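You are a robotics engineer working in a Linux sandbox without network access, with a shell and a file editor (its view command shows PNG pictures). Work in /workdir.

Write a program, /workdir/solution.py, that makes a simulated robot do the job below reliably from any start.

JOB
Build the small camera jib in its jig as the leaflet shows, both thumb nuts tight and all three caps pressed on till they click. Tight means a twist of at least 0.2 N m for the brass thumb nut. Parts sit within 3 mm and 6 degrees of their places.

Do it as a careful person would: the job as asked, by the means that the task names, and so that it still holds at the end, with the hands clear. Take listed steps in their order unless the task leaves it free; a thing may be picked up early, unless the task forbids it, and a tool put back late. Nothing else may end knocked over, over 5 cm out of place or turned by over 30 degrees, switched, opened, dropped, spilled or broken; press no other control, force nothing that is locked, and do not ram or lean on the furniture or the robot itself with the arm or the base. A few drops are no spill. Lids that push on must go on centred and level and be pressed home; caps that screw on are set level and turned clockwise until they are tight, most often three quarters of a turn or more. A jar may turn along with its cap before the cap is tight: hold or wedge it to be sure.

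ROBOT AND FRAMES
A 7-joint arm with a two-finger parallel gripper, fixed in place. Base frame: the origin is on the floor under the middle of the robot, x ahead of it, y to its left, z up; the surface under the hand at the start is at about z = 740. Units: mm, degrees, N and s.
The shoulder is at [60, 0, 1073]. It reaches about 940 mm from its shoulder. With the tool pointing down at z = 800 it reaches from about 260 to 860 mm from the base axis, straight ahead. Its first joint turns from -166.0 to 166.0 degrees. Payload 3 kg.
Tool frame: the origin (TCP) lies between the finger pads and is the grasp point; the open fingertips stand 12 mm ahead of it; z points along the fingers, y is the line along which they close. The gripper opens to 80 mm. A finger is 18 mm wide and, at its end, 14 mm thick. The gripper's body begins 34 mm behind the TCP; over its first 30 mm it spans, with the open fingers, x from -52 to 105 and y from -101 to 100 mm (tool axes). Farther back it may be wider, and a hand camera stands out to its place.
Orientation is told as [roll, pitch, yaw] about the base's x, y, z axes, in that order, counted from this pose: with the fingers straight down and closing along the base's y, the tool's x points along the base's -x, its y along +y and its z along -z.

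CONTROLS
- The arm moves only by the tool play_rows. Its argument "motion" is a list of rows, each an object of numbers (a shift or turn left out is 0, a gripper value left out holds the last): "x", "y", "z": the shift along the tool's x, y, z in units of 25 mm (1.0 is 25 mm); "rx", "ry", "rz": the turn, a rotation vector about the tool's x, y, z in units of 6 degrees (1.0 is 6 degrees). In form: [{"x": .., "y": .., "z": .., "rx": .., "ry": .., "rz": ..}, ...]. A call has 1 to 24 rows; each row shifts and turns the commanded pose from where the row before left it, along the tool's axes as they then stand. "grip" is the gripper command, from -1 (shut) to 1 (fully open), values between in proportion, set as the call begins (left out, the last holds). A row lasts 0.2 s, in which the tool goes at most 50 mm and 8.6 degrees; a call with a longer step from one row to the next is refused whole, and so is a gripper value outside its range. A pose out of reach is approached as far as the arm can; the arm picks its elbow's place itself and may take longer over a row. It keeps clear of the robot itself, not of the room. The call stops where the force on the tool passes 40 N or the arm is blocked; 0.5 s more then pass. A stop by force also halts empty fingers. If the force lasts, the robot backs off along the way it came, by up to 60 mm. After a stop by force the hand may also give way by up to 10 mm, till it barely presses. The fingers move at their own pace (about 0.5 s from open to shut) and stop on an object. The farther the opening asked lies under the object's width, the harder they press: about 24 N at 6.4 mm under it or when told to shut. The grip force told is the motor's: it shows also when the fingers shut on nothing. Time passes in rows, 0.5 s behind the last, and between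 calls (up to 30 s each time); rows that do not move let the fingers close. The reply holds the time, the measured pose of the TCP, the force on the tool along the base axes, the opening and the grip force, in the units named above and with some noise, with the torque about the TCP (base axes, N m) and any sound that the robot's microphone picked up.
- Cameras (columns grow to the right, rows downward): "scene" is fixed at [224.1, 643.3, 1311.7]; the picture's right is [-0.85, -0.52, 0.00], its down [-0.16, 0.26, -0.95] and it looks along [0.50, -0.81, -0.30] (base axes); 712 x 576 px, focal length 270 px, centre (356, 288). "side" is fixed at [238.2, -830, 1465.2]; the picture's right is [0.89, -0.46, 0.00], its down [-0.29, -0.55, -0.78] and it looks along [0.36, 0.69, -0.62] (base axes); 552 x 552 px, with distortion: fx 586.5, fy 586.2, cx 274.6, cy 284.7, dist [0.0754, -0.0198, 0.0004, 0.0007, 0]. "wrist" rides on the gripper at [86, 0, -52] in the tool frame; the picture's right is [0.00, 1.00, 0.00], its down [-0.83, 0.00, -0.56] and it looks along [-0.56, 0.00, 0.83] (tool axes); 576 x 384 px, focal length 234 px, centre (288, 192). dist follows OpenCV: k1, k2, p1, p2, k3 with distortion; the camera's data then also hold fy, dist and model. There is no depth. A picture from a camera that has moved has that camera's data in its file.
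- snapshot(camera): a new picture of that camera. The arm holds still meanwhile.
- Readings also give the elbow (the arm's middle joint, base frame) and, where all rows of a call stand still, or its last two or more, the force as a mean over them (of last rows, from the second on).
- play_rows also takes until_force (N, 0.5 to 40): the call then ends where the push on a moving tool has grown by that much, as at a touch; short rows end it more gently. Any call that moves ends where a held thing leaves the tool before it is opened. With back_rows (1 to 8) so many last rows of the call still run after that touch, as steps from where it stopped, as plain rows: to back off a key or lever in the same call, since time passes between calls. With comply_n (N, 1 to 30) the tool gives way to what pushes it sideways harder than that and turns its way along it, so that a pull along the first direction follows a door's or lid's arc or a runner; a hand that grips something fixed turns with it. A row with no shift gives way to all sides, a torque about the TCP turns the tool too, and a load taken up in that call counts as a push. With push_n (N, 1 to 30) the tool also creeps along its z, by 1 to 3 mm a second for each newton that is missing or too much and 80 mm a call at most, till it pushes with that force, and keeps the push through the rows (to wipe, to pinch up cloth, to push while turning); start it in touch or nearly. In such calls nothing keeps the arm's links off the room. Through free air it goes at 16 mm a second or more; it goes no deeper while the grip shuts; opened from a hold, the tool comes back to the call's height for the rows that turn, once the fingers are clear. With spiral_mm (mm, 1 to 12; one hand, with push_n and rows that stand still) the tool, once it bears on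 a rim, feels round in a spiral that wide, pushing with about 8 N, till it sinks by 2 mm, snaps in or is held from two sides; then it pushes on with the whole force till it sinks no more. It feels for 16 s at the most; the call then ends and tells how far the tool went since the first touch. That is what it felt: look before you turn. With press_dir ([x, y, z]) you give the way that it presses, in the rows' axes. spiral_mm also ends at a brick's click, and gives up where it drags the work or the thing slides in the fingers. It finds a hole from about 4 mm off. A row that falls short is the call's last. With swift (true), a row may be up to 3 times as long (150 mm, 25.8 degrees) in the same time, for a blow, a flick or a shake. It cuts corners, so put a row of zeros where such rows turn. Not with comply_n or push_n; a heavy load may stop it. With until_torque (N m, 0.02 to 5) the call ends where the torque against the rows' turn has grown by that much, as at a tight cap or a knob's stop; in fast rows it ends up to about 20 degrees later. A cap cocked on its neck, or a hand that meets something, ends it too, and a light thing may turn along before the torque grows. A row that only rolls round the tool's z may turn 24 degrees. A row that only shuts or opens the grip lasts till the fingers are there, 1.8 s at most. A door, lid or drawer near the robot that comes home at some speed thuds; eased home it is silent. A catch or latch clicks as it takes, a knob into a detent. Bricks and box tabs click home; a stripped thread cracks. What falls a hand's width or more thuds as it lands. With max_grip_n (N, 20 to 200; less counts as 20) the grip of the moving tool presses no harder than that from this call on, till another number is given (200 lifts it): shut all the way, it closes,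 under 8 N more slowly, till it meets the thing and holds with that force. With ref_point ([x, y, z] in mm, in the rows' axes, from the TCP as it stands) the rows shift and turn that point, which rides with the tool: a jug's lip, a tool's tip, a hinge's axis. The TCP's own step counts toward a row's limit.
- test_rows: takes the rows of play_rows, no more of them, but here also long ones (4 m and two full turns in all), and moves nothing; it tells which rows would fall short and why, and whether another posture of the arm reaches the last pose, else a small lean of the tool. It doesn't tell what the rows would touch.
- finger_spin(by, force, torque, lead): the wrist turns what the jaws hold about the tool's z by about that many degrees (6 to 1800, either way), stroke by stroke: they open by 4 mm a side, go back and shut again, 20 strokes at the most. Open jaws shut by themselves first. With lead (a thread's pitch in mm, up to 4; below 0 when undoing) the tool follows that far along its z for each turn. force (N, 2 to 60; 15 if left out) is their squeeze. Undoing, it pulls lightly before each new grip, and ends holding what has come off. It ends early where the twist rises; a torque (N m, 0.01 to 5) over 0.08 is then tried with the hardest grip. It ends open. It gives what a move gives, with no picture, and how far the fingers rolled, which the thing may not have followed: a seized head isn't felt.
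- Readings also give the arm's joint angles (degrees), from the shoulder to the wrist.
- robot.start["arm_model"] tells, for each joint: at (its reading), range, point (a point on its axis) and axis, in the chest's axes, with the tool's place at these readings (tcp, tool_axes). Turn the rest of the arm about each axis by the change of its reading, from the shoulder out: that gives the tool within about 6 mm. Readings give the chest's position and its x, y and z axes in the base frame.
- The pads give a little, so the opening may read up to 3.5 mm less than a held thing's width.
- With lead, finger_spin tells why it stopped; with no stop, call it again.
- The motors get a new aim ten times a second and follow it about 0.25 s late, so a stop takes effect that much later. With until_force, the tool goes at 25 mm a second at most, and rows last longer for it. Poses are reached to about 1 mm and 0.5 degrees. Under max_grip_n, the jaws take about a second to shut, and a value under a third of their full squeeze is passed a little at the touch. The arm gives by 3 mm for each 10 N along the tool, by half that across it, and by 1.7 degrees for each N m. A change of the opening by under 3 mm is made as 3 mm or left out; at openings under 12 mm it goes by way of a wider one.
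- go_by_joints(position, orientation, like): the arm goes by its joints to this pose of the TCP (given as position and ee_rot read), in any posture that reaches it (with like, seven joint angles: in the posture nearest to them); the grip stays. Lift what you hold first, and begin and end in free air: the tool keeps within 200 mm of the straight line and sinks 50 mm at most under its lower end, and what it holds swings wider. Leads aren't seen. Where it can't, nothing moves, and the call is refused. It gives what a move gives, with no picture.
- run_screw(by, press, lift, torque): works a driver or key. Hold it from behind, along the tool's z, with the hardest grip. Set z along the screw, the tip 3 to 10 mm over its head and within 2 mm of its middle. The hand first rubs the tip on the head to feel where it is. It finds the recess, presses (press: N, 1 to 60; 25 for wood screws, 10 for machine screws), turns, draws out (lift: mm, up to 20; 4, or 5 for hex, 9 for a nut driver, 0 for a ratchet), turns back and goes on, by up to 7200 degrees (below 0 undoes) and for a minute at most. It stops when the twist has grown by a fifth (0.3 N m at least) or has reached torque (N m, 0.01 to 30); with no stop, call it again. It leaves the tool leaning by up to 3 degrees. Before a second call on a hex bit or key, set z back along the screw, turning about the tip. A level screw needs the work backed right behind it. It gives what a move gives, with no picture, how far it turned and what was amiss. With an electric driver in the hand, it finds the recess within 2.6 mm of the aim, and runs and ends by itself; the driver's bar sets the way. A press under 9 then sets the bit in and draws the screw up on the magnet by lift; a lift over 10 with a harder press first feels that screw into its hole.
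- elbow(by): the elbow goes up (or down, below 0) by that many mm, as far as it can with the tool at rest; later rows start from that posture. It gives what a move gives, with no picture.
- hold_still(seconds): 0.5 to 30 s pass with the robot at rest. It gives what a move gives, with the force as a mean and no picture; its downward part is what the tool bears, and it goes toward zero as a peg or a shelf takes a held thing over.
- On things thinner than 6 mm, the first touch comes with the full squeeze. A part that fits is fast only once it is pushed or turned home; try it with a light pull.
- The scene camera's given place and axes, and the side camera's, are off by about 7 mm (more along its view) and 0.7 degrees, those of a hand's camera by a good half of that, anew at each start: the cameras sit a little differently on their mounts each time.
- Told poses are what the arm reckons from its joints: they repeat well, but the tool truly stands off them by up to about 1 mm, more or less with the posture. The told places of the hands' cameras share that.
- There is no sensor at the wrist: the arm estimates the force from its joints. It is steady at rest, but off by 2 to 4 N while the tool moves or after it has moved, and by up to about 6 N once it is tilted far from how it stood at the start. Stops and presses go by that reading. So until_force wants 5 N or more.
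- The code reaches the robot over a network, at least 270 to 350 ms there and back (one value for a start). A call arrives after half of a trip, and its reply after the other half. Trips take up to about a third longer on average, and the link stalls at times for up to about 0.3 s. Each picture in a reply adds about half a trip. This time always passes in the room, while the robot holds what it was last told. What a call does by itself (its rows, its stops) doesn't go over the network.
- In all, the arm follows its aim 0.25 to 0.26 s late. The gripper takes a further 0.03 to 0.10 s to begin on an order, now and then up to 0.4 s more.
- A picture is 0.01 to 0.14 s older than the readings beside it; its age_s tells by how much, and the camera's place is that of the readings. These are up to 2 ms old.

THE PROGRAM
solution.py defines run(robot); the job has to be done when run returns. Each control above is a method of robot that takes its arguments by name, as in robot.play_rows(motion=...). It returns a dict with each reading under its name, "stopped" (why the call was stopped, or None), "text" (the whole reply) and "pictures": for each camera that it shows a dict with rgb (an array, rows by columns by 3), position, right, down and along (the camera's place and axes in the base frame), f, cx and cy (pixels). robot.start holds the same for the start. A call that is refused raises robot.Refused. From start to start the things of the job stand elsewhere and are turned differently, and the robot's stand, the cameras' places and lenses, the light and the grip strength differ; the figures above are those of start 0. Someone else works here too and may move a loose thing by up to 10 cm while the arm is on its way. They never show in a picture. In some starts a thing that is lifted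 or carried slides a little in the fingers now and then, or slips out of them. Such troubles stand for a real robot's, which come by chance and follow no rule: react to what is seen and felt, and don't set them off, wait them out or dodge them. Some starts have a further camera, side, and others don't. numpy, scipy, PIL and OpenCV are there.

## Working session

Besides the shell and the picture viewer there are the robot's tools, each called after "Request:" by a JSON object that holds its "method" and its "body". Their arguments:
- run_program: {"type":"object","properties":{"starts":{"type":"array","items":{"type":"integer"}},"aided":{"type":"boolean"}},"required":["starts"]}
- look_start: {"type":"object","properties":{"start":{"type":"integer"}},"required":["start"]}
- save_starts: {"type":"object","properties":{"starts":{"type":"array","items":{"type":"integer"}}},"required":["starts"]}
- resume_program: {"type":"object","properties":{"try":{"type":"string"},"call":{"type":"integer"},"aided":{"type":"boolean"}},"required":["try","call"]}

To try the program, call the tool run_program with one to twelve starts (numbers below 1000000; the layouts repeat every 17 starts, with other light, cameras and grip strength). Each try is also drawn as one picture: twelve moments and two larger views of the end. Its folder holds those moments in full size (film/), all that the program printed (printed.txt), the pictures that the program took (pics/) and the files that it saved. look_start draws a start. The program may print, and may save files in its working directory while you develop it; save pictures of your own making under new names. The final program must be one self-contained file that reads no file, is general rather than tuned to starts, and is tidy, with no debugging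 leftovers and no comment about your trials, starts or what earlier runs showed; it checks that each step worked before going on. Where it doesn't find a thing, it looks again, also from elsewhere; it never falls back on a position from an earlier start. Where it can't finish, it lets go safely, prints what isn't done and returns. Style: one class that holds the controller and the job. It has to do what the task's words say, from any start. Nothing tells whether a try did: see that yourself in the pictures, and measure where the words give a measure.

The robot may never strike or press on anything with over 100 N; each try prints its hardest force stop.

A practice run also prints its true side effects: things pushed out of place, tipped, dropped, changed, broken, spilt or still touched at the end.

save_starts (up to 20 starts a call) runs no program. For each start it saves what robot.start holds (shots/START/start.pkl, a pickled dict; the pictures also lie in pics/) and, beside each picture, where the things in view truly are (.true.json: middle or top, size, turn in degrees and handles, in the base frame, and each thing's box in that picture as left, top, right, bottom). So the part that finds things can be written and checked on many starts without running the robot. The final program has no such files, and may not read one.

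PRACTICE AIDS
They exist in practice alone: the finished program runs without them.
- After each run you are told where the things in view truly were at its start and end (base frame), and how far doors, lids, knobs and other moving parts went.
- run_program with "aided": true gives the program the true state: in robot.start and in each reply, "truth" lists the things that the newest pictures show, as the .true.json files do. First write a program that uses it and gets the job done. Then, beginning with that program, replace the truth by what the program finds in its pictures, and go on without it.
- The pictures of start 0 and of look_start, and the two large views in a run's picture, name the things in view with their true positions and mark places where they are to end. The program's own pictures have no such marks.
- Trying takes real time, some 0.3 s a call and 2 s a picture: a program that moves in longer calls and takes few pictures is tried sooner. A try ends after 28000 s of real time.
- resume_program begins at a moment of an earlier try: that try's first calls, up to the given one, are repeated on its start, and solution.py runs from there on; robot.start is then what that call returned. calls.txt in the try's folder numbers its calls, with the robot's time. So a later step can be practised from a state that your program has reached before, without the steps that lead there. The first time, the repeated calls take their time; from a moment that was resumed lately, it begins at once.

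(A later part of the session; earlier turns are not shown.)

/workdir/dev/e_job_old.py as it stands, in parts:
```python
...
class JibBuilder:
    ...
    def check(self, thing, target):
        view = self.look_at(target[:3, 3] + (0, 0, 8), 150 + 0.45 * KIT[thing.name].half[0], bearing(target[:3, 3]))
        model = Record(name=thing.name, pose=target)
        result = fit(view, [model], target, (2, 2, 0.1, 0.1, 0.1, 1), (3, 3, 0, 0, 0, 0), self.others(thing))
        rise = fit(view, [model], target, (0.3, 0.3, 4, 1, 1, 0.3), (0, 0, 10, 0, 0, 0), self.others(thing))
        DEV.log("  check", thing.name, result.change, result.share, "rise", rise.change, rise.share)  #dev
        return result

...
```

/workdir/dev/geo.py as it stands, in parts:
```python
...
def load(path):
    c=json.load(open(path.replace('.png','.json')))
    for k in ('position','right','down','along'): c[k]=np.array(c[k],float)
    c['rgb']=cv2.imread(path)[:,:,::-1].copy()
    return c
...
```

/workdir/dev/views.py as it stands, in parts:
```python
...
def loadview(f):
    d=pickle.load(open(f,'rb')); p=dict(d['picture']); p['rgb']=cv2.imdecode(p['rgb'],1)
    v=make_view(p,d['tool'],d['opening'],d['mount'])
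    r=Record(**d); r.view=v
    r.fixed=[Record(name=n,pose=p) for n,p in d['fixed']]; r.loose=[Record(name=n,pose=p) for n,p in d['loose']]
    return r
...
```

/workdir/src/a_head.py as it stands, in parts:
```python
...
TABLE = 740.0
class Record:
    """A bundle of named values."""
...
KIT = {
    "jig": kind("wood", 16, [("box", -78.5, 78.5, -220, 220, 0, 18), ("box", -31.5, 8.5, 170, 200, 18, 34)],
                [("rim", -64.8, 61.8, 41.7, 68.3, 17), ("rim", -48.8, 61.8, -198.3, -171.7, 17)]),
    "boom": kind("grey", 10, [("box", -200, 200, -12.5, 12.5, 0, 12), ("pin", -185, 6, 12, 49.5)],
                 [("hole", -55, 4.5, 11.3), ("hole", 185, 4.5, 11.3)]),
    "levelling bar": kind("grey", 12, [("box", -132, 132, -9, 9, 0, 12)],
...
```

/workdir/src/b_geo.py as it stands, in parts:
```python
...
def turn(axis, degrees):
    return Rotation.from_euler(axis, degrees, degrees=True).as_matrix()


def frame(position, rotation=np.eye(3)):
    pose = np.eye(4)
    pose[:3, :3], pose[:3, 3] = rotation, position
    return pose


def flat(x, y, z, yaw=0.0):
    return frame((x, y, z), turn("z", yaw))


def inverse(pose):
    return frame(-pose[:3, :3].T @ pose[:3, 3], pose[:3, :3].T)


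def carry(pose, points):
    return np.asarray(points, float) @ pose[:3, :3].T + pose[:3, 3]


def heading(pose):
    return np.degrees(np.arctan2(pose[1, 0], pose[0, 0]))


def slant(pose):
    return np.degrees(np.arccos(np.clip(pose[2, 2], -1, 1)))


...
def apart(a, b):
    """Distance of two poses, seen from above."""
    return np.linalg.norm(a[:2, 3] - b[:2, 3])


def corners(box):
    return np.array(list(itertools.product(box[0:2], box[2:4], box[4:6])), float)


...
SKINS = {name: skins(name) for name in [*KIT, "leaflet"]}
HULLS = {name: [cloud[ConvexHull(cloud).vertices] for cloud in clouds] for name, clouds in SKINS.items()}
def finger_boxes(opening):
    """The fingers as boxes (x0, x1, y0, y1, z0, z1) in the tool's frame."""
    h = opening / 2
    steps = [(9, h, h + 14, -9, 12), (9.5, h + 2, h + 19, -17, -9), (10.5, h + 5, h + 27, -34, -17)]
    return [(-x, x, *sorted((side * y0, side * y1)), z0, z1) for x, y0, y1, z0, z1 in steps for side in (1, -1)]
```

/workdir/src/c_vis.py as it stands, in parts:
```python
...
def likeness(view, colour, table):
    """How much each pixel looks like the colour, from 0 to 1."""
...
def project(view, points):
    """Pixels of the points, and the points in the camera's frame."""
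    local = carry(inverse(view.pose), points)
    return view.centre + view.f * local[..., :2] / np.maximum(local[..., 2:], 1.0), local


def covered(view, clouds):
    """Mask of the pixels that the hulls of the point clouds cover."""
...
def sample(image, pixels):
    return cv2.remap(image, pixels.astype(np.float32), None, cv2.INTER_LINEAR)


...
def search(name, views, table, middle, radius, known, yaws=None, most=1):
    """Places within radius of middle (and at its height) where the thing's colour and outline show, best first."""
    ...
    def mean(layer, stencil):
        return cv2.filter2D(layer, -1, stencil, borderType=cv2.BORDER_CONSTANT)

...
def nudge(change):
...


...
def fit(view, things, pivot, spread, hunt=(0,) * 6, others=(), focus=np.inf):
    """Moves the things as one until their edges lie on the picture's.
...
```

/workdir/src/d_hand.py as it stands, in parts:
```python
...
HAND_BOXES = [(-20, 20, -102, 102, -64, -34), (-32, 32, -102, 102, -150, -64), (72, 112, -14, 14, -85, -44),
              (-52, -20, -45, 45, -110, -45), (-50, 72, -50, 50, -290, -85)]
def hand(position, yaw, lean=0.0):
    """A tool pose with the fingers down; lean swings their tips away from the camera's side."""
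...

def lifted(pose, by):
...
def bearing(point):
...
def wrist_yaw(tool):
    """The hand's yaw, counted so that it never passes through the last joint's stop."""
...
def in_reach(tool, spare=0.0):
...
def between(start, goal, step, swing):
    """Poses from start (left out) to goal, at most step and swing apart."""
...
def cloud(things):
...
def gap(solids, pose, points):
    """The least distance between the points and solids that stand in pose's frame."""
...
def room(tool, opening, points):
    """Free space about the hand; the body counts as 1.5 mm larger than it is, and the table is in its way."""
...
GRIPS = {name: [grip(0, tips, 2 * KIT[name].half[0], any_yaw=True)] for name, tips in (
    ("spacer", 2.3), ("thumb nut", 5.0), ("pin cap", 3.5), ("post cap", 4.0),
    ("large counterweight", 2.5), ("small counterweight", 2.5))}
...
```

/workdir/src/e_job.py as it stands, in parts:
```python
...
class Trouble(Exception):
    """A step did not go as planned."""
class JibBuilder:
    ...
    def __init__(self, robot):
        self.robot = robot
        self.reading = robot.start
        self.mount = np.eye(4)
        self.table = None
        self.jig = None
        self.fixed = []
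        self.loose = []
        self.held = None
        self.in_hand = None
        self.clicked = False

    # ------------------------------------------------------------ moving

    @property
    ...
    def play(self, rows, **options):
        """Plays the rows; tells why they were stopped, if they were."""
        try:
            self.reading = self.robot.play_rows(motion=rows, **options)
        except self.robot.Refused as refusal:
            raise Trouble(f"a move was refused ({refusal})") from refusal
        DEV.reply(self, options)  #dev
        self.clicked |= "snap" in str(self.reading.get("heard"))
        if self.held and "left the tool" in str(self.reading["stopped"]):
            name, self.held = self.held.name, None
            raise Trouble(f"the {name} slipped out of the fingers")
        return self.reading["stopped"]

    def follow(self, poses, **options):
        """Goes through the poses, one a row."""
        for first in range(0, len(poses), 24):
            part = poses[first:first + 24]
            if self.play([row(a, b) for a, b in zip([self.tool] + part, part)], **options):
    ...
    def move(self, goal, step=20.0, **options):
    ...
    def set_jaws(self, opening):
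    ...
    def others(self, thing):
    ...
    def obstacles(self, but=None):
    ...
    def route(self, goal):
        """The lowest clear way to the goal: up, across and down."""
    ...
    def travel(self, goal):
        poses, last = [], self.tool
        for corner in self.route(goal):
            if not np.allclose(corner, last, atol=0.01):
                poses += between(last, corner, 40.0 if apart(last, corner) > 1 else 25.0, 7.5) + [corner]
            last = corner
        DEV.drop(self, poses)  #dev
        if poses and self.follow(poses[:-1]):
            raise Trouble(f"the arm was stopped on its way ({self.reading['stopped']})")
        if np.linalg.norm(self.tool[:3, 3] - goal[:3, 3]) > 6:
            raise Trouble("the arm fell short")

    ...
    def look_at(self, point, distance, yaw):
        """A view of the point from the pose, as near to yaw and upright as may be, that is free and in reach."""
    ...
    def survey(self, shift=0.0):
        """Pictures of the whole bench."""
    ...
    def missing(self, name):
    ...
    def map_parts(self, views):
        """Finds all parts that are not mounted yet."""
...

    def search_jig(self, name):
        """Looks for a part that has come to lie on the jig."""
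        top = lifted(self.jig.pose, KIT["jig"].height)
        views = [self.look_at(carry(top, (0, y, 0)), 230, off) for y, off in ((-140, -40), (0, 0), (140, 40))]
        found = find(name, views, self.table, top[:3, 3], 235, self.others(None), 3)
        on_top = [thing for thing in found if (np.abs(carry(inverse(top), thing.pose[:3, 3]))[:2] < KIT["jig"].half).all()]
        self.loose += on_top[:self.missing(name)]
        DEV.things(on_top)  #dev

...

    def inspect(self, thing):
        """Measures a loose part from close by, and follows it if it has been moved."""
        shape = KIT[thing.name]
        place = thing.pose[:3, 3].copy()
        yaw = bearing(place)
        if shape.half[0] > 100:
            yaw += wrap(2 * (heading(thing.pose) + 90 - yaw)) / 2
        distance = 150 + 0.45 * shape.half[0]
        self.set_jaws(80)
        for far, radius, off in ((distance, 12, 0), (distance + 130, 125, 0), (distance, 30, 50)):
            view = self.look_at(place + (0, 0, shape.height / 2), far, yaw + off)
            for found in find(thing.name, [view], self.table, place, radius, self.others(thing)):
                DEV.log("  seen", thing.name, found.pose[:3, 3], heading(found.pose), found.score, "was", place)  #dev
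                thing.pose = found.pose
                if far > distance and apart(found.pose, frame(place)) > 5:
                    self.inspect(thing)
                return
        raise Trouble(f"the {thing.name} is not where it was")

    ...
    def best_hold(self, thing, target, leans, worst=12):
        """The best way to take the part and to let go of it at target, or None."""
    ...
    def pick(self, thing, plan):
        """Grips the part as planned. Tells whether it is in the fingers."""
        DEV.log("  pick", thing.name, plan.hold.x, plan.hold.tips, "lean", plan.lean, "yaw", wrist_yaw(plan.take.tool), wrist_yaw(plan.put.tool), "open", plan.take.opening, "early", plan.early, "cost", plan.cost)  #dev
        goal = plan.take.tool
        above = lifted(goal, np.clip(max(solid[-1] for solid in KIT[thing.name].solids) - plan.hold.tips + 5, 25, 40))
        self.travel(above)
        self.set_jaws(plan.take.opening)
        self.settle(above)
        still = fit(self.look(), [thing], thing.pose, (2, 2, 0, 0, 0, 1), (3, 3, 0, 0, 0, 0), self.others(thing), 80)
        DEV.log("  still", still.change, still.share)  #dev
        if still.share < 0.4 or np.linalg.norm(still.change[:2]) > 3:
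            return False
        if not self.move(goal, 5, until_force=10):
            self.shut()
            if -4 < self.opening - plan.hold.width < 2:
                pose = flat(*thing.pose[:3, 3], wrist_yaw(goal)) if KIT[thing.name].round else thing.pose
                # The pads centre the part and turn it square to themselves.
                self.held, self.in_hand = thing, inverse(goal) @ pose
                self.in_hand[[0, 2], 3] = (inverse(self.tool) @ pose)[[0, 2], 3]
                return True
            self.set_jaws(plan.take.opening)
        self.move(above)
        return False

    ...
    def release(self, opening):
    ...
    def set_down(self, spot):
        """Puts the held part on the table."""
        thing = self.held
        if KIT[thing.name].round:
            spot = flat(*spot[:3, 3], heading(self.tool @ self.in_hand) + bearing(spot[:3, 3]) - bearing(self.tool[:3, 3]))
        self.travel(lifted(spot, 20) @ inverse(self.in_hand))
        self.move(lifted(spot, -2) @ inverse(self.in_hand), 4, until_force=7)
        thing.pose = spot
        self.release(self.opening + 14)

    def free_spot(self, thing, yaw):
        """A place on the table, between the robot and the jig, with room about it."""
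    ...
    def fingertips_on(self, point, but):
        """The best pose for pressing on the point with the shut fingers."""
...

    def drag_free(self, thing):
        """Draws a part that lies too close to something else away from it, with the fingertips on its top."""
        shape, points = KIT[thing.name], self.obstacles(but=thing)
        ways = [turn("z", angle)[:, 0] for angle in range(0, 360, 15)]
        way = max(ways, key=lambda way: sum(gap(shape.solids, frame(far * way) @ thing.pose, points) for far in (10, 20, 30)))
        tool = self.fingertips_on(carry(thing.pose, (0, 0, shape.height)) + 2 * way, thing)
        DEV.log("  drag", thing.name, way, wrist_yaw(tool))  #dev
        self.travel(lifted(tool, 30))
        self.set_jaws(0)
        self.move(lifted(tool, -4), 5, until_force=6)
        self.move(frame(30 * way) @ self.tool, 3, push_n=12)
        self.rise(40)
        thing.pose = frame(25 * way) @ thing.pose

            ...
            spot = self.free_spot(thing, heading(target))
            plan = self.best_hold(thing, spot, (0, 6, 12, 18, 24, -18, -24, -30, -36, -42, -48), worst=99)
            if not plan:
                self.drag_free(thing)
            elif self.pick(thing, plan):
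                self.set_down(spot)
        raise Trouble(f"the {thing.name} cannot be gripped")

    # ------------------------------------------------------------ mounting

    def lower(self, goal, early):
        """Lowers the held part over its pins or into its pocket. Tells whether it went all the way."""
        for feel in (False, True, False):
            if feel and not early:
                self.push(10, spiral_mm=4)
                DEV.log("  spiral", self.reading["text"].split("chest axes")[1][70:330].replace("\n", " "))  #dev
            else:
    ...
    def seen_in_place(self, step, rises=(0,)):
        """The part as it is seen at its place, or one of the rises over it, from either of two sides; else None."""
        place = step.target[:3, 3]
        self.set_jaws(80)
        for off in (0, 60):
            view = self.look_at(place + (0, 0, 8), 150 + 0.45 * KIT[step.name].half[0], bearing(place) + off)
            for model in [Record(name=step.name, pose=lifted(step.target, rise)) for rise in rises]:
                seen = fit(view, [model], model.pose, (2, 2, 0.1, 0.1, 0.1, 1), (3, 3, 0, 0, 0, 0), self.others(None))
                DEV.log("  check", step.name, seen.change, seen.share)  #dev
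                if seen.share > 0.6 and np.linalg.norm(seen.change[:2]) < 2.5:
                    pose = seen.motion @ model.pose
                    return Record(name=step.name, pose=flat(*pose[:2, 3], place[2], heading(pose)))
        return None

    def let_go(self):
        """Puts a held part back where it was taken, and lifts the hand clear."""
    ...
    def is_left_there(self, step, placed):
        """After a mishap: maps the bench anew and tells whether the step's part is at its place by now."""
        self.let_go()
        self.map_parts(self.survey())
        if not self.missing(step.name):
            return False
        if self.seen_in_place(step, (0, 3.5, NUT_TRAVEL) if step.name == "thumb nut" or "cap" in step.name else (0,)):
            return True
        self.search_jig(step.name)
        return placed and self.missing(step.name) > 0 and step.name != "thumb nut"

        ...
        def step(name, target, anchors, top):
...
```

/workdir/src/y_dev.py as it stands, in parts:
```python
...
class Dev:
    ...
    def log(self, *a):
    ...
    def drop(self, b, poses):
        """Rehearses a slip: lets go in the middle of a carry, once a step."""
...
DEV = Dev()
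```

View /tmp/m1.png

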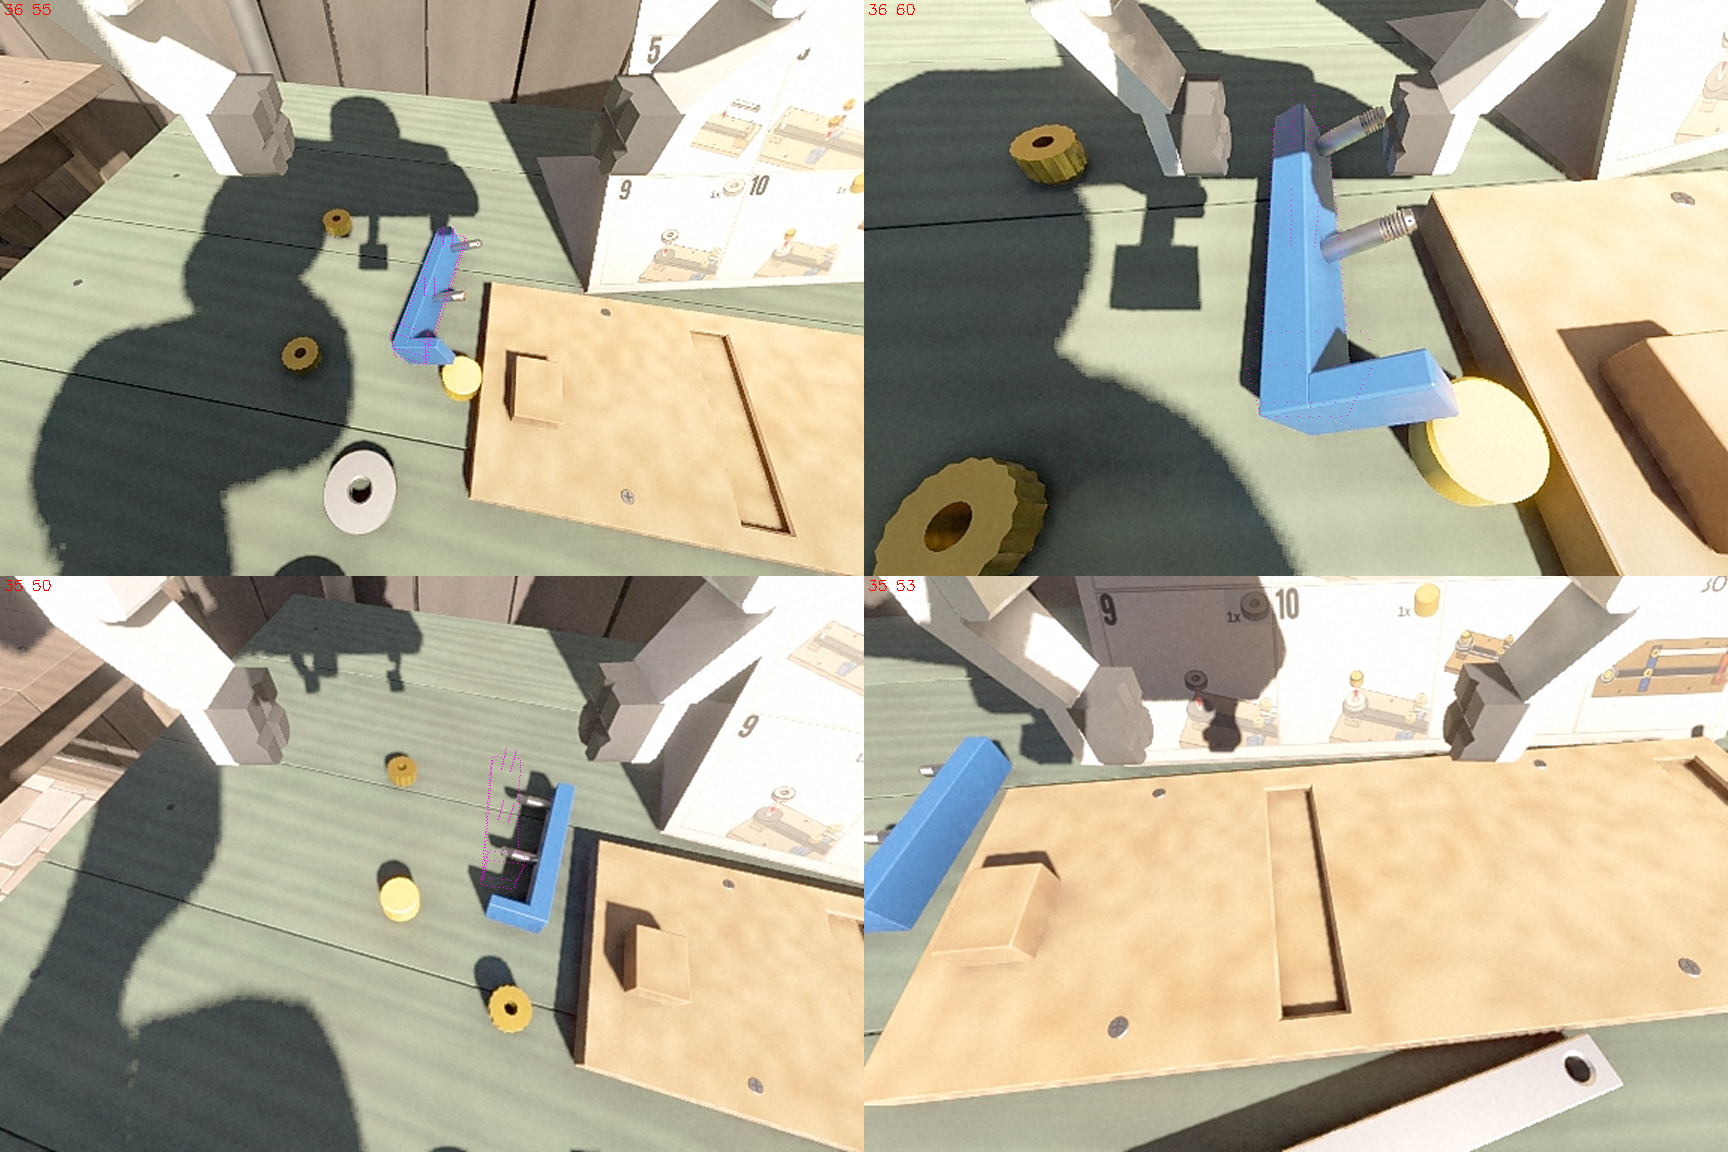

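```bash
cd /workdir; for f in runs/0*/log.txt; do grep -B1 -A1 "left the tool" $f | cut -c1-190 | sed "s#^#$(basename $(dirname $f)) #" ; done | grep -v -- "--$" | sed 's/ F \[.*\] w / w /' | head -80
```

```text
011_start0 [32]     > {'grip': -1.0} [788.7, 183.1, 759.7] [-0.1, 0.0, 2.2] w 24.6 24.1  
011_start0 [33]     > {} [786.3, 170.9, 817.9] [0.0, 0.0, 2.2] w 0.0 14.6 STOP stopped in row 5: the held thing left the tool; the commanded pose is now the me
017_start7 [470]     > grip=-1 [738.8, -70.6, 810.0] [-0.2, 0.2, 90.7] w 25.2 21.2  
017_start7 [471]     >  [747.9, -85.3, 818.1] [1.1, -2.0, -58.0] w 0.0 16.3 STOP row 13: the held thing left the tool 
017_start7 [472]     > grip=-0.1 [749.0, -85.7, 818.5] [1.3, -2.1, -58.2] w 36.0 0.0  
017_start7 [527]     > grip=-1 [739.1, -74.2, 804.7] [0.3, 0.1, -60.1] w 25.2 21.3  
017_start7 [528]     >  [739.4, -74.0, 805.2] [0.1, -0.2, -29.7] w 0.0 15.7 STOP row 5: the held thing left the tool 
017_start7 [529]     > grip=-0.1 [739.7, -73.9, 805.2] [0.1, -0.3, -29.7] w 36.0 0.0  
021_start17 [429]     > grip=-1 [752.2, 279.8, 756.6] [0.0, 0.4, 15.0] w 24.8 32.1  
021_start17 [430]     >  [751.7, 279.5, 849.6] [0.0, 0.2, 15.0] w 0.0 18.8 STOP row 5: the held thing left the tool 
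021_start17 [430] TROUBLE the thumb nut slipped out of the fingers
021_start18 [52]     > grip=-1 [744.2, -383.7, 774.3] [-0.1, 0.1, -37.9] w 7.8 29.1  
021_start18 [53]     >  [742.4, -354.5, 832.4] [-0.2, 0.0, -34.5] w 0.0 20.1 STOP row 5: the held thing left the tool 
021_start18 [53] TROUBLE the camera bracket slipped out of the fingers
022_start28 [138]     > grip=-1 [623.1, -459.1, 754.4] [0.3, -0.2, -44.7] w 20.7 37.4  
022_start28 [139]     >  [676.8, -391.1, 819.3] [-0.3, 0.3, -23.7] w 0.0 25.8 STOP row 7: the held thing left the tool 
022_start28 [139] TROUBLE the spacer slipped out of the fingers
022_start29 [161]     > grip=-1 [616.8, -188.6, 756.9] [0.0, -0.1, -92.2] w 17.5 27.3  
022_start29 [162]     >  [616.5, -188.2, 822.4] [0.0, -0.1, -92.1] w 0.0 20.8 STOP row 4: the held thing left the tool 
022_start29 [162] TROUBLE the levelling bar slipped out of the fingers
022_start29 [409]     > grip=-1 [579.2, 31.8, 757.1] [-0.2, 0.0, 0.2] w 25.3 26.5  
022_start29 [410]     >  [613.8, 8.1, 820.2] [-0.1, 0.2, 0.3] w 0.0 21.6 STOP row 6: the held thing left the tool 
022_start29 [410] TROUBLE the thumb nut slipped out of the fingers
022_start29 [697]     > grip=-1 [524.4, 210.5, 754.8] [0.2, -0.2, 29.6] w 43.5 27.3  
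022_start29 [698]     >  [633.7, 131.8, 847.1] [0.2, -0.1, 14.5] w 0.0 18.8 STOP row 9: the held thing left the tool ('EXTRA', {'heard': 'thud'})
022_start29 [698] TROUBLE the small counterweight slipped out of the fingers
022_start30 [179]     > grip=-1 [636.2, -118.5, 756.0] [0.3, -0.1, -87.9] w 17.5 40.6  
022_start30 [180]     >  [635.2, -118.6, 822.6] [0.3, 0.0, -87.9] w 0.0 28.9 STOP row 4: the held thing left the tool 
022_start30 [180] TROUBLE the levelling bar slipped out of the fingers
022_start30 [239]     >  [577.4, 33.4, 777.0] [0.0, 0.1, 9.2] w 10.1 0.0  
022_start30 [240]     > until_force=7 [577.3, 33.4, 777.2] [0.0, 0.2, 9.2] w 0.0 24.1 STOP row 1: the held thing left the tool 
022_start30 [240] TROUBLE the thumb nut slipped out of the fingers
022_start31 [146]     > grip=-1 [517.5, -113.2, 755.1] [0.0, -0.1, -75.6] w 24.9 25.4  
022_start31 [147]     >  [539.4, -113.1, 821.7] [0.1, -0.2, -77.1] w 0.0 14.2 STOP row 5: the held thing left the tool 
022_start31 [147] TROUBLE the boom slipped out of the fingers
022_start33 [239]     >  [579.8, 30.3, 779.4] [-0.1, -12.1, -7.3] w 13.8 0.1  
022_start33 [240]     > until_force=7 [579.6, 30.4, 779.2] [-0.1, -12.1, -7.3] w 0.0 15.4 STOP row 1: the held thing left the tool 
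022_start33 [240] TROUBLE the thumb nut slipped out of the fingers
023_start37 [73] TROUBLE the arm fell short
023_start37 [74]     >  [768.8, 10.7, 802.0] [0.0, 0.2, -11.3] w 0.0 21.3 STOP row 5: the held thing left the tool 
023_start37 [74] TROUBLE the mast bracket slipped out of the fingers
```

```bash
cd /workdir; for s in 30 33; do awk -F'[][]' '$2>=229 && $2<=243' runs/022_start$s/log.txt | cut -c1-170; echo; done;  awk -F'[][]' '$2>=44 && $2<=70' runs/021_start18/log.txt | grep -v "\] map" | cut -c1-170
```

```text
[229]     >  [577.6, 31.0, 825.6] [0.0, 0.2, 3.4] F [0.4, -1.4, 0.5] T [0.33, -0.1, 0.11] w 80.0 0.0  
[230]   seen thumb nut [577.36  31.94 740.  ] 0.0 0.79 was [578.91  30.93 740.  ]
[230]   pick thumb nut 0 5.0 lean 0 yaw 0.0 0.0 open 41.4 early 0 cost 6.29
[231]     >  [577.2, 32.1, 781.0] [0.1, 0.1, -0.1] F [-0.7, -1.1, 0.9] T [0.22, 0.03, 0.36] w 80.0 0.1  
[232]     > grip=0.035 [577.1, 32.4, 781.3] [0.1, 0.0, -0.1] F [-0.6, -1.1, 1.0] T [0.22, 0.03, 0.38] w 40.9 0.1  
[233]     >  [577.4, 31.4, 782.3] [0.1, 0.0, -0.1] F [-0.1, -1.0, 0.9] T [0.22, 0.08, 0.21] w 40.9 0.1  
[234]   still [ 0.76 -0.05  0.    0.   -0.   -0.  ] 0.79
[235]     > until_force=10 [577.6, 32.4, 757.1] [0.1, 0.0, -0.1] F [0.1, -0.9, 0.1] T [0.16, -0.03, 0.27] w 40.9 0.0  
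[236]     > grip=-1 [577.6, 32.2, 756.9] [-0.1, -0.1, 0.4] F [0.3, -0.1, 0.0] T [0.19, 0.04, 0.21] w 24.9 40.3  
[237]     >  [791.4, -75.6, 819.9] [0.0, -0.1, -0.1] F [0.5, -2.1, 0.0] T [0.29, 0.12, 0.24] w 24.7 40.2  
[238]   hold [ 2.01  0.03  0.38  0.05 -0.22  0.  ] 0.35 wide [-2.05  0.37  3.7  -0.01 -0.23  0.  ] 0.86 shift 4.32
[238] TROUBLE the thumb nut has slid in the fingers
[239]     >  [577.4, 33.4, 777.0] [0.0, 0.1, 9.2] F [0.7, -0.4, 1.0] T [0.31, 0.21, 0.37] w 10.1 0.0  
[240]     > until_force=7 [577.3, 33.4, 777.2] [0.0, 0.2, 9.2] F [0.8, -0.3, 0.9] T [0.31, 0.23, 0.35] w 0.0 24.1 STOP row 1: the held thing left the tool 
[240] TROUBLE the thumb nut slipped out of the fingers
[241]     > grip=-0.7 [577.3, 33.4, 777.2] [0.0, 0.2, 9.2] F [0.8, -0.3, 0.9] T [0.3, 0.2, 0.34] w 12.0 0.0  
[242]     >  [577.6, 33.0, 817.7] [0.0, 0.1, 9.2] F [0.3, -1.5, -0.7] T [0.09, 0.0, -0.11] w 12.0 0.0  
[243]     > grip=1 [577.3, 33.3, 817.5] [0.0, 0.2, 9.2] F [0.5, -1.4, -1.1] T [0.06, -0.04, -0.09] w 80.0 0.1  

[229]     > grip=1 [762.2, -185.0, 903.1] [-0.1, 0.1, -15.1] F [1.5, -1.1, -2.8] T [0.1, 0.17, 0.1] w 80.1 0.0  
[230]     >  [848.0, 145.6, 822.2] [-0.1, -12.1, 10.7] F [-0.5, -0.5, 0.9] T [-0.02, 0.02, 0.11] w 80.1 0.0  
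[231]   seen thumb nut [865.11 149.91 740.  ] -0.0 0.78 was [865.8  149.35 740.  ]
[231]   pick thumb nut 0 5.0 lean 12 yaw 0.0 0.0 open 41.4 early 0 cost 9.59
[232]     >  [865.0, 149.7, 783.9] [0.1, -11.7, 0.1] F [0.2, -1.6, -1.0] T [0.04, 0.0, 0.12] w 80.1 0.1  
[233]     > grip=0.035 [865.0, 149.7, 784.0] [0.1, -11.7, 0.1] F [0.2, -1.5, -0.9] T [0.02, 0.01, 0.11] w 41.1 0.0  
[234]     >  [865.0, 150.4, 783.5] [0.0, -12.2, -0.4] F [0.6, -1.9, -0.5] T [0.07, 0.04, 0.08] w 41.1 0.1  
[235]     >  [865.1, 150.2, 782.6] [0.0, -12.2, 0.1] F [0.3, -1.8, -0.9] T [0.09, 0.01, 0.09] w 41.1 0.0  
[236]   still [ 0.13  0.15  0.   -0.   -0.   -0.  ] 0.78
[237]     > until_force=10 [864.8, 149.2, 759.2] [0.1, -11.7, 0.1] F [-0.4, -0.3, -1.4] T [-0.07, -0.13, 0.07] w 41.1 0.0  
[238]     > grip=-1 [864.8, 149.2, 759.2] [0.1, -11.7, 0.0] F [-0.6, -0.3, -1.3] T [-0.07, -0.16, 0.07] w 25.0 25.6  
[239]     >  [579.8, 30.3, 779.4] [-0.1, -12.1, -7.3] F [0.4, 2.6, 0.6] T [-0.46, -0.01, 0.08] w 13.8 0.1  
[240]     > until_force=7 [579.6, 30.4, 779.2] [-0.1, -12.1, -7.3] F [0.4, 2.6, 0.6] T [-0.46, -0.01, 0.08] w 0.0 15.4 STOP row 1: the held thing left the tool 
[240] TROUBLE the thumb nut slipped out of the fingers
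[241]     > grip=-0.7 [579.7, 30.4, 779.3] [-0.1, -12.1, -7.3] F [0.3, 2.4, 0.6] T [-0.44, -0.02, 0.07] w 12.0 0.1  
[242]     >  [579.7, 30.6, 819.7] [-0.1, -12.1, -7.3] F [0.6, -0.1, 0.4] T [-0.02, 0.1, 0.09] w 12.0 0.0  
[243]     > grip=1 [579.9, 30.4, 819.5] [-0.1, -12.1, -7.3] F [0.7, 0.0, 0.4] T [-0.03, 0.11, 0.09] w 80.1 0.1  

[44]     >  [752.1, -379.8, 839.8] [-0.1, 0.3, -28.8] F [-3.2, -0.6, 0.4] T [0.32, -0.52, 0.12] w 79.5 0.0  
[45]   seen camera bracket [ 762.26 -386.13  740.  ] -7.9 0.5 was [ 762.1  -386.38  740.  ]
[45]   pick camera bracket -18 22 lean 0 yaw -37.9 -29.9 open 24 early 0 cost 15.57
[46]     >  [744.1, -384.0, 800.7] [0.2, 0.1, -37.9] F [-0.5, -0.9, -0.6] T [0.4, -0.13, 0.08] w 79.5 0.1  
[47]     > grip=-0.4 [743.9, -384.1, 800.7] [0.2, 0.1, -37.9] F [-0.4, -0.8, -0.6] T [0.35, -0.14, 0.04] w 24.4 0.0  
[48]     >  [744.8, -383.4, 802.3] [0.0, -0.3, -37.9] F [-1.4, -1.6, 0.3] T [0.34, -0.2, 0.12] w 24.4 0.0  
[49]     >  [744.3, -383.4, 801.9] [-0.1, 0.2, -37.8] F [-1.0, 1.2, 0.0] T [-0.12, -0.19, 0.16] w 24.4 0.1  
[50]   still [ 0.14 -0.31 -0.   -0.    0.    0.04] 0.86
[51]     > until_force=10 [744.2, -383.6, 774.1] [-0.1, 0.1, -37.9] F [-1.3, -0.8, -0.3] T [0.2, -0.31, 0.12] w 24.4 0.1  
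[52]     > grip=-1 [744.2, -383.7, 774.3] [-0.1, 0.1, -37.9] F [-0.4, -0.6, -0.9] T [0.17, -0.32, 0.09] w 7.8 29.1  
[53]     >  [742.4, -354.5, 832.4] [-0.2, 0.0, -34.5] F [0.7, -0.3, -0.2] T [0.2, -0.09, 0.06] w 0.0 20.1 STOP row 5: the held thing left the tool 
[53] TROUBLE the camera bracket slipped out of the fingers
[54]     > grip=-0.7 [742.5, -354.4, 832.5] [-0.1, 0.0, -34.5] F [0.9, 0.6, 0.4] T [0.17, -0.12, 0.02] w 11.8 0.1  
[55]     >  [742.2, -354.5, 872.1] [-0.1, 0.0, -34.5] F [-1.7, -0.1, -0.7] T [0.15, -0.24, 0.15] w 11.8 0.1  
[56]     > grip=1 [742.2, -354.6, 872.5] [-0.1, 0.0, -34.5] F [-1.6, 0.3, -0.5] T [0.17, -0.21, 0.16] w 79.9 0.1  
[57]     >  [494.9, 203.5, 949.0] [-0.4, 20.1, 24.9] F [-1.6, -1.2, -1.2] T [0.26, -0.25, 0.07] w 79.9 0.1  
[59]     >  [535.3, -67.1, 948.4] [0.7, 20.1, -7.7] F [0.6, 1.1, -1.2] T [0.04, -0.04, 0.24] w 79.9 0.0  
[61]     >  [415.7, -320.7, 952.1] [-0.5, 19.8, -42.4] F [-0.2, 0.8, -1.0] T [0.22, -0.02, 0.03] w 79.9 0.0  
[63]     >  [618.8, -404.9, 929.7] [0.1, 5.0, -35.9] F [-2.5, 0.0, -1.0] T [0.15, -0.4, 0.01] w 79.9 0.0  
[65]     >  [690.0, -112.3, 930.5] [-0.4, 12.1, -10.4] F [-0.7, -0.2, -0.9] T [0.22, -0.17, 0.22] w 79.9 0.0  
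[67]     >  [721.8, 191.6, 932.3] [0.5, 4.8, 16.4] F [-0.4, 1.0, -0.5] T [0.26, -0.26, 0.18] w 79.9 0.0  
[69]     > grip=1 [721.7, 191.4, 932.4] [0.5, 4.8, 16.4] F [-0.6, 1.0, -0.3] T [0.27, -0.29, 0.18] w 79.9 0.1  
[70]     >  [737.9, -375.9, 841.2] [0.1, -0.2, -28.9] F [-2.1, 0.5, 1.6] T [0.19, -0.37, 0.14] w 79.9 0.1  
```

```bash
cd /workdir; cat dev/build.sh; ls dev; python - <<'E'
import pickle
s=pickle.load(open('shots/0/start.pkl','rb'))
m=s['arm_model']
print(m if not isinstance(m,dict) else {k:(v if k!='joints' else [j['range'] for j in v]) for k,v in m.items()})
E
grep -h "pick " runs/02[12]_start*/log.txt | grep -o "lean [-0-9]*" | sort | uniq -c
```

```text
#!/bin/sh
cd /workdir && cat src/[a-y]_*.py > solution.py && python3 -c "import solution"
base.py
build.sh
e_job_old.py
geo.py
good_022.py
meas.py
mont.py
nuts.py
off.py
remap.py
stat.py
truth.py
views.py
{'at': [0.54, -31.61, 0.81, 149.32, 0.48, 62.22, 0.97], 'range': [[-164.0, 164.0], [-99.0, 99.0], [-164.0, 164.0], [6.0, 174.0], [-164.0, 164.0], [-33.0, 179.0], [-209.0, 119.0]], 'point': [[60.0, 0.0, 0.0], [60.0, 0.0, 0.0], [-105.6, -1.6, 269.1], [-35.4, 0.3, 312.4], [342.9, 7.6, 206.8], [342.9, 7.6, 206.8], [431.0, 9.2, 100.0]], 'axis': [[0.0, 0.0, 1.0], [-0.0095, 1.0, 0.0], [-0.5241, -0.005, 0.8516], [-0.0215, 0.9997, -0.0074], [0.8852, 0.0156, -0.465], [-0.0176, 0.9998, 0.0001], [0.0013, 0.0001, -1.0]], 'slides': [False, False, False, False, False, False, False], 'tcp': [431.1, 9.2, 0.0], 'tool_axes': [[-1.0, -0.0007, -0.0013], [-0.0007, 1.0, 0.0001], [0.0013, 0.0001, -1.0]]}
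      1 lean -24
      2 lean -30
      3 lean -36
      1 lean -42
    222 lean 0
     18 lean 12
      8 lean 18
      8 lean 24
     39 lean 3
      6 lean 6
```

```bash
cd /workdir
cp -r src dev/src_023; python - <<'E'
import sys,glob,re; sys.path[:0]=['/workdir/dev']
from views import *
# colour fill of parts at their place in the check views
import collections
out=collections.defaultdict(list)
for d in sorted(glob.glob('runs/022_start*'))+['runs/023_start35','runs/023_start37']:
    lines=open(d+'/log.txt').read().splitlines()
    files=sorted(glob.glob(d+'/view_*.pkl'))
    last=pickle.load(open(files[-1],'rb'))
    for l in lines:
        m=re.match(r'\[(\d+)\]   check (.*bracket) .*\] ([\d.]+)$',l)
        if not m: continue
        r=loadview(f'{d}/view_{int(m[1]):03d}.pkl'); name=m[2]
        pose=r.fixed[0].pose@(flat(-1.5,55,12) if 'mast' in name else flat(6.5,-185,12))
        mask=covered(r.view,[carry(pose,HULLS[name][0])])*r.view.clear
        out[name,float(m[3])>0.6].append(round(float(likeness(r.view,KIT[name].colour,r.table)[mask>0].mean()),2))
for k,v in out.items(): print(k,sorted(v))
E
```

```text
('mast bracket', True) [0.77, 0.81, 0.86, 0.86, 0.87, 0.88, 0.88, 0.88, 0.89, 0.9, 0.91]
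('camera bracket', True) [0.9, 0.91, 0.92, 0.92, 0.93, 0.93, 0.94, 0.95, 0.96, 0.96, 0.98]
('mast bracket', False) [0.0, 0.0, 0.0, 0.0, 0.0, 0.0, 0.0, 0.0, 0.0, 0.0, 0.0, 0.0, 0.48, 0.48, 0.49, 0.49, 0.6, 0.61, 0.61, 0.61]
```

```bash
cd /workdir; cat >> src/c_vis.py <<'E'


def colour_share(view, thing, table):
    """How much of what the thing's body covers in the picture has its colour."""
    body = covered(view, [carry(thing.pose, HULLS[thing.name][0])]) * view.clear
    return float((likeness(view, KIT[thing.name].colour, table) * body).sum() / (body.sum() + 1))


def match_outlines(name, poses, views, table, known):
    """Moves each of the poses until the part lies within its colour in all views. Gives scores and poses."""
    shape, chance = KIT[name], np.random.default_rng(0)
    alike = [carry(thing.pose, hull) for thing in known for hull in HULLS[thing.name]
             if thing.name == "leaflet" or KIT[thing.name].colour == shape.colour]
    layers = [(2 * likeness(view, shape.colour, table) - 1) * view.clear * (1 - covered(view, alike)) for view in views]
    middle = flat(0, 0, shape.height / 2)
    points = np.vstack([skin for skin, solid in zip(SKINS[name], shape.solids) if solid[0] != "pin" or shape.colour == "grey"])
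    points = carry(inverse(middle), points[::1 + len(points) // 200])
    lever = np.array([max(shape.half[1], 15), shape.half[0], shape.half[0]])
    poses, scores = [pose @ middle for pose in poses], np.zeros(len(poses))
    for size in np.geomspace(9, 0.25, 28):
        blurred = [cv2.GaussianBlur(layer, (0, 0), 0.4 + 0.8 * size) for layer in layers]
        for i, pose in enumerate(poses):
            tries = chance.normal(size=(30, 6)) * np.r_[size, size, size, np.degrees(np.minimum(size / lever, 0.25))]
            tries = np.vstack([tries, -tries])
            turns = Rotation.from_rotvec(tries[:, 3:], degrees=True).as_matrix()
            clouds = carry(pose, points @ turns.transpose(0, 2, 1) + tries[:, None, :3])
            rates = np.mean([sample(layer, project(view, clouds)[0]).mean(1) for view, layer in zip(views, blurred)], 0)
            rates -= 0.03 * np.maximum(TABLE - clouds[..., 2].min(1), 0)
            poses[i], scores[i] = pose @ nudge(tries[rates.argsort()[-8:]].mean(0)), rates.max()
    return scores, [pose @ inverse(middle) for pose in poses]


def find_fallen(rough, views, table, known):
    """A part that may lie anyhow, from views of it from several sides; its score tells how well it fits."""
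    name, shape = rough.name, KIT[rough.name]
    middle = flat(0, 0, shape.height / 2)
    if shape.round:
        seeds = [(0, 0)] + [(yaw, 70) for yaw in range(0, 360, 90)]
    else:
        seeds = itertools.product((0, 180), (0, -80, 80))
    place = flat(*carry(rough.pose, middle[:3, 3]), heading(rough.pose))
    poses = [place @ frame((0, 0, 0), turn("z", yaw) @ turn("x", roll)) @ inverse(middle) for yaw, roll in seeds]
    found = []
    for score, pose in zip(*match_outlines(name, poses, views, table, known)):
        for flip in (0, 180) if shape.round else (0,):
            thing = Record(name=name, pose=pose @ middle @ frame((0, 0, 0), turn("x", flip)) @ inverse(middle))
            spread, shares = (1, 1, 1, 4, 60 / shape.half[0], 60 / shape.half[0]), []
            for view in 2 * views:
                edge = fit(view, [thing], thing.pose @ middle, spread, others=known)
                thing.pose = edge.motion @ thing.pose
                shares.append(edge.share)
            thing.score = max(score, 0) ** 0.5 * np.mean(shares[len(views):])
            found.append(thing)
    return max(found, key=lambda thing: thing.score)
E
python - <<'E'
import re
p='/workdir/src/e_job.py'; s=open(p).read()
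s=s.replace('''        self.in_hand = None
        self.clicked = False
''','''        self.in_hand = None
        self.held_width = None
        self.fallen = set()
        self.clicked = False
''')
s=s.replace('''            name, self.held = self.held.name, None
            raise Trouble(f"the {name} slipped out of the fingers")
        return''','''            name, self.held = self.held.name, None
            self.fallen.add(name)
            raise Trouble(f"the {name} slipped out of the fingers")
        if self.held and self.opening < self.held_width - 5:
            self.held_width, self.in_hand = self.opening, flat(0, 0, 30) @ self.in_hand
            self.fallen.add(self.held.name)
            raise Trouble(f"the {self.held.name} hangs by a thinner place")
        return''')
s=s.replace('''        poses, last = [], self.tool
        for corner in self.route(goal):
            if not np.allclose(corner, last, atol=0.01):
                poses += between(last, corner, 40.0 if apart(last, corner) > 1 else 25.0, 7.5) + [corner]
            last = corner
        DEV.drop(self, poses)  #dev
        if poses and self.follow(poses[:-1]):
            raise Trouble(f"the arm was stopped on its way ({self.reading['stopped']})")
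''','''        """Goes to the goal; with a part in hand it makes sure of that before it comes down."""
        way = self.route(goal)
        for leg in (way[:-1], way[-1:]) if self.held else (way,):
            poses, last = [], self.tool
            for corner in leg:
                if not np.allclose(corner, last, atol=0.01):
                    poses += between(last, corner, 40.0 if apart(last, corner) > 1 else 25.0, 7.5) + [corner]
                last = corner
            DEV.drop(self, poses)  #dev
            if poses and self.follow(poses[:-1]):
                raise Trouble(f"the arm was stopped on its way ({self.reading['stopped']})")
''')
old=s[s.index('    def search_jig(self, name):'):s.index('    def inspect(self, thing):')]
new='''    def study(self, thing):
        """Measures from four sides how a part lies that may have tumbled. Tells whether it was made out."""
        shape = KIT[thing.name]
        middle = carry(thing.pose, (0, 0, shape.height / 2))
        self.set_jaws(80)
        views = [self.look_at(middle, 150 + 0.55 * shape.half[0], bearing(middle) + off) for off in (-80, 0, 80, 160)]
        found = find_fallen(thing, views, self.table, self.others(thing))
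        DEV.study(self, thing, found)  #dev
        if found.score < 0.4:
            return False
        x, y, z = found.pose[:3, 3]
        level = min((TABLE, TABLE + KIT["jig"].height), key=lambda level: abs(level - z))
        stands = slant(found.pose) < 400 / max(shape.half[0] + 20, 30) and abs(level - z) < 3
        thing.pose = flat(x, y, level, heading(found.pose)) if stands else found.pose
        return True

    def search_fallen(self, name, views):
        """Looks for a part that has tumbled, or has come to lie on the jig or on another part."""
        top = lifted(self.jig.pose, KIT["jig"].height)
        views = views + [self.look_at(carry(top, (0, y, 0)), 230, off) for y, off in ((-140, -40), (0, 0), (140, 40))]
        roughs = [rough for height in (6, 20, 46)
                  for rough in search(name, views, self.table, (660, -130, TABLE + height), 520, self.others(None), most=2)]
        DEV.things(roughs)  #dev
        tried = []
        for rough in sorted(roughs, key=lambda rough: -rough.score):
            if self.missing(name) and all(apart(rough.pose, other) > 25 for other in tried):
                tried.append(rough.pose)
                if self.study(rough):
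                    self.loose.append(rough)

    def locate(self, name):
        """The nearest loose part of that name; if none is on the map, it is looked for from other places."""
        for shift in (8, -8, 16, None):
            things = [thing for thing in self.loose if thing.name == name]
            if things:
                return min(things, key=lambda thing: (slant(thing.pose) > 1, apart(thing.pose, self.tool)))
            if shift is not None:
                views = self.survey(shift)
                self.map_parts(views)
                if self.missing(name):
                    self.search_fallen(name, views)
        raise Trouble(f"no {name} was found")

'''
s=s.replace(old,new)
s=s.replace('''                self.held, self.in_hand = thing, inverse(goal) @ pose
''','''                self.held, self.held_width, self.in_hand = thing, self.opening, inverse(goal) @ pose
''')
s=s.replace('''        self.move(lifted(spot, -2) @ inverse(self.in_hand), 4, until_force=7)
''','''        self.rise(-55, 4, until_force=7)
''')
old=s[s.index('    def drag_free(self, thing):'):s.index('    # ------------------------------------------------------------ mounting')]
new='''    def drag(self, thing):
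        """Draws a part along with the fingertips on its top: a bar on its edge onto its face, else away from its neighbours."""
        shape, points = KIT[thing.name], self.obstacles(but=thing)
        ways = [turn("z", angle)[:, 0] for angle in range(0, 360, 15)]
        if shape.half[0] > 100 and slant(thing.pose) > 60:
            way = min(ways, key=lambda way: way @ thing.pose[:3, 2])
        else:
            way = max(ways, key=lambda way: sum(gap(shape.solids, frame(far * way) @ thing.pose, points) for far in (10, 20, 30)))
        middle = carry(thing.pose, (0, 0, shape.height / 2))
        body = carry(thing.pose, SKINS[thing.name][0])
        top = body[np.linalg.norm(body - middle, axis=1) < 30, 2].max()
        tool = self.fingertips_on(np.r_[middle[:2], top] + 2 * way, thing)
        DEV.log("  drag", thing.name, way, wrist_yaw(tool))  #dev
        self.travel(lifted(tool, 30))
        self.set_jaws(0)
        self.move(lifted(tool, -4), 5, until_force=6)
        self.move(frame(30 * way) @ self.tool, 3, push_n=12)
        self.rise(40)
        thing.pose = frame(25 * way) @ thing.pose

    def righting_hold(self, thing):
        """The best way to grip a tilted part so that leaning the hand over rights it, as far as that goes; or None."""
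        points, own, up, plans = self.obstacles(but=thing), cloud([thing]), thing.pose[:3, 2], []
        for hold in GRIPS[thing.name]:
            if hold.any_yaw:
                yaws = np.degrees(np.arctan2(up[1], up[0])) + np.arange(0, 360, 180 if abs(up[2]) < 0.97 else 30)
            else:
                yaws = heading(thing.pose) + np.array([0, 180] if abs(thing.pose[2, 1]) < 0.5 else [])
            point = carry(thing.pose, (hold.x, hold.y, hold.tips + (10 if hold.width < 10 else 4)))
            for yaw, lean, aside, rise in itertools.product(yaws, range(-48, 25, 12), (0, -4, 4), (3, 6, 9)):
                ahead = turn("z", yaw)[:, 0]
                upright = lean + np.degrees(np.arctan2(up @ ahead, up[2]))
                last = np.clip(upright, -52, 26)
                cost = hold.cost / 2 + abs(upright - last) / 2 + (abs(lean) + abs(last)) / 10 + abs(aside) + rise
                plans.append(Record(cost=cost, hold=hold, lean=last, left=abs(upright - last), take=Record(
                    tool=hand(point + aside * ahead + (0, 0, rise), yaw, lean), opening=hold.width + 16)))
        for plan in sorted(plans, key=lambda plan: plan.cost):
            tool, opening = plan.take.tool, plan.take.opening
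            tips = min(carry(tool, corners(box))[:, 2].min() for box in finger_boxes(opening)) - TABLE
            if (plan.left < max(slant(thing.pose) - 55, 20) and in_reach(tool) and in_reach(lifted(tool, 60), -3)
                    and min(tips, room(tool, opening, points), room(tool, opening, own)) > 1.5):
                return plan
        return None

    def stand_up(self, thing):
        """Takes a tilted part to a free place and leaves it there upright, or on its side if it lay upside down."""
        plan = self.righting_hold(thing)
        if not plan:
            return self.drag(thing)
        if not self.pick(thing, plan):
            return
        self.in_hand, points = inverse(self.tool) @ thing.pose, self.obstacles()
        shape = np.vstack([carry(self.in_hand, np.vstack(HULLS[thing.name]))] + [corners(box) for box in finger_boxes(50)])
        tools = []
        for x, y, yaw in itertools.product(range(-270, -140, 30), range(-270, 271, 30), (0, 90, -90)):
            tool = hand(carry(self.jig.pose, (x, y, 0)), yaw, plan.lean)
            tool = lifted(tool, TABLE + 1 - carry(tool, shape)[:, 2].min())
            tools.append(lifted(tool, max(2 - room(tool, 50, points[-1:]), 0)))
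        tool = max(tools, key=lambda tool: in_reach(tool) * 100 - apart(tool, self.tool) / 25 + min(
            room(tool, 50, points) * 99 if False else gap([("box", *box) for box in HAND_BOXES + finger_boxes(50)], tool, points),
            gap(KIT[thing.name].solids, tool @ self.in_hand, points), 50))
        self.travel(lifted(tool, 20))
        self.move(tool, 4, until_force=7)
        thing.pose = self.tool @ self.in_hand
        self.release(self.opening + 16)

    def take(self, thing, target):
        """Picks the part up so that it can be set on target, first shifting it if it lies badly. Gives the plan."""
        for attempt in range(6):
            if thing.name in self.fallen or attempt > 1:
                self.study(thing)
            if slant(thing.pose) > 0.5:
                self.fallen.add(thing.name)
                self.stand_up(thing)
                continue
            self.inspect(thing)
            plan = self.best_hold(thing, target, (0,) if thing.name == "thumb nut" else (0, 3, 6, 12))
            if plan:
                if self.pick(thing, plan):
                    return plan
                continue
            spot = self.free_spot(thing, heading(target))
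            plan = self.best_hold(thing, spot, (0, 6, 12, 18, 24, -18, -24, -30, -36, -42, -48), worst=99)
            if not plan:
                self.drag(thing)
            elif self.pick(thing, plan):
                self.set_down(spot)
        raise Trouble(f"the {thing.name} cannot be gripped")

'''
s=s.replace(old,new)
s=s.replace('''        self.let_go()
        self.map_parts(self.survey())
''','''        self.let_go()
        views = self.survey()
        self.map_parts(views)
''')
s=s.replace("        self.search_jig(step.name)\n","        self.search_fallen(step.name, views)\n")
s=s.replace('''                if seen.share > 0.6 and np.linalg.norm(seen.change[:2]) < 2.5:
''','''                coloured = "bracket" not in step.name or colour_share(view, model, self.table) > 0.4
                if coloured and seen.share > 0.6 and np.linalg.norm(seen.change[:2]) < 2.5:
''')
s=s.replace('''plan.hold.tips, "lean", plan.lean, "yaw", wrist_yaw(plan.take.tool), wrist_yaw(plan.put.tool), "open", plan.take.opening, "early", plan.early, "cost", plan.cost)''','''plan.hold.tips, "lean", plan.lean, "yaw", wrist_yaw(plan.take.tool), "open", plan.take.opening, "early", getattr(plan, "early", None), "left", getattr(plan, "left", None), "cost", plan.cost)''')
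open(p,'w').write(s)
E
grep -n "room(tool, 50" src/e_job.py
```

```text
418:            tools.append(lifted(tool, max(2 - room(tool, 50, points[-1:]), 0)))
420:            room(tool, 50, points) * 99 if False else gap([("box", *box) for box in HAND_BOXES + finger_boxes(50)], tool, points),
```

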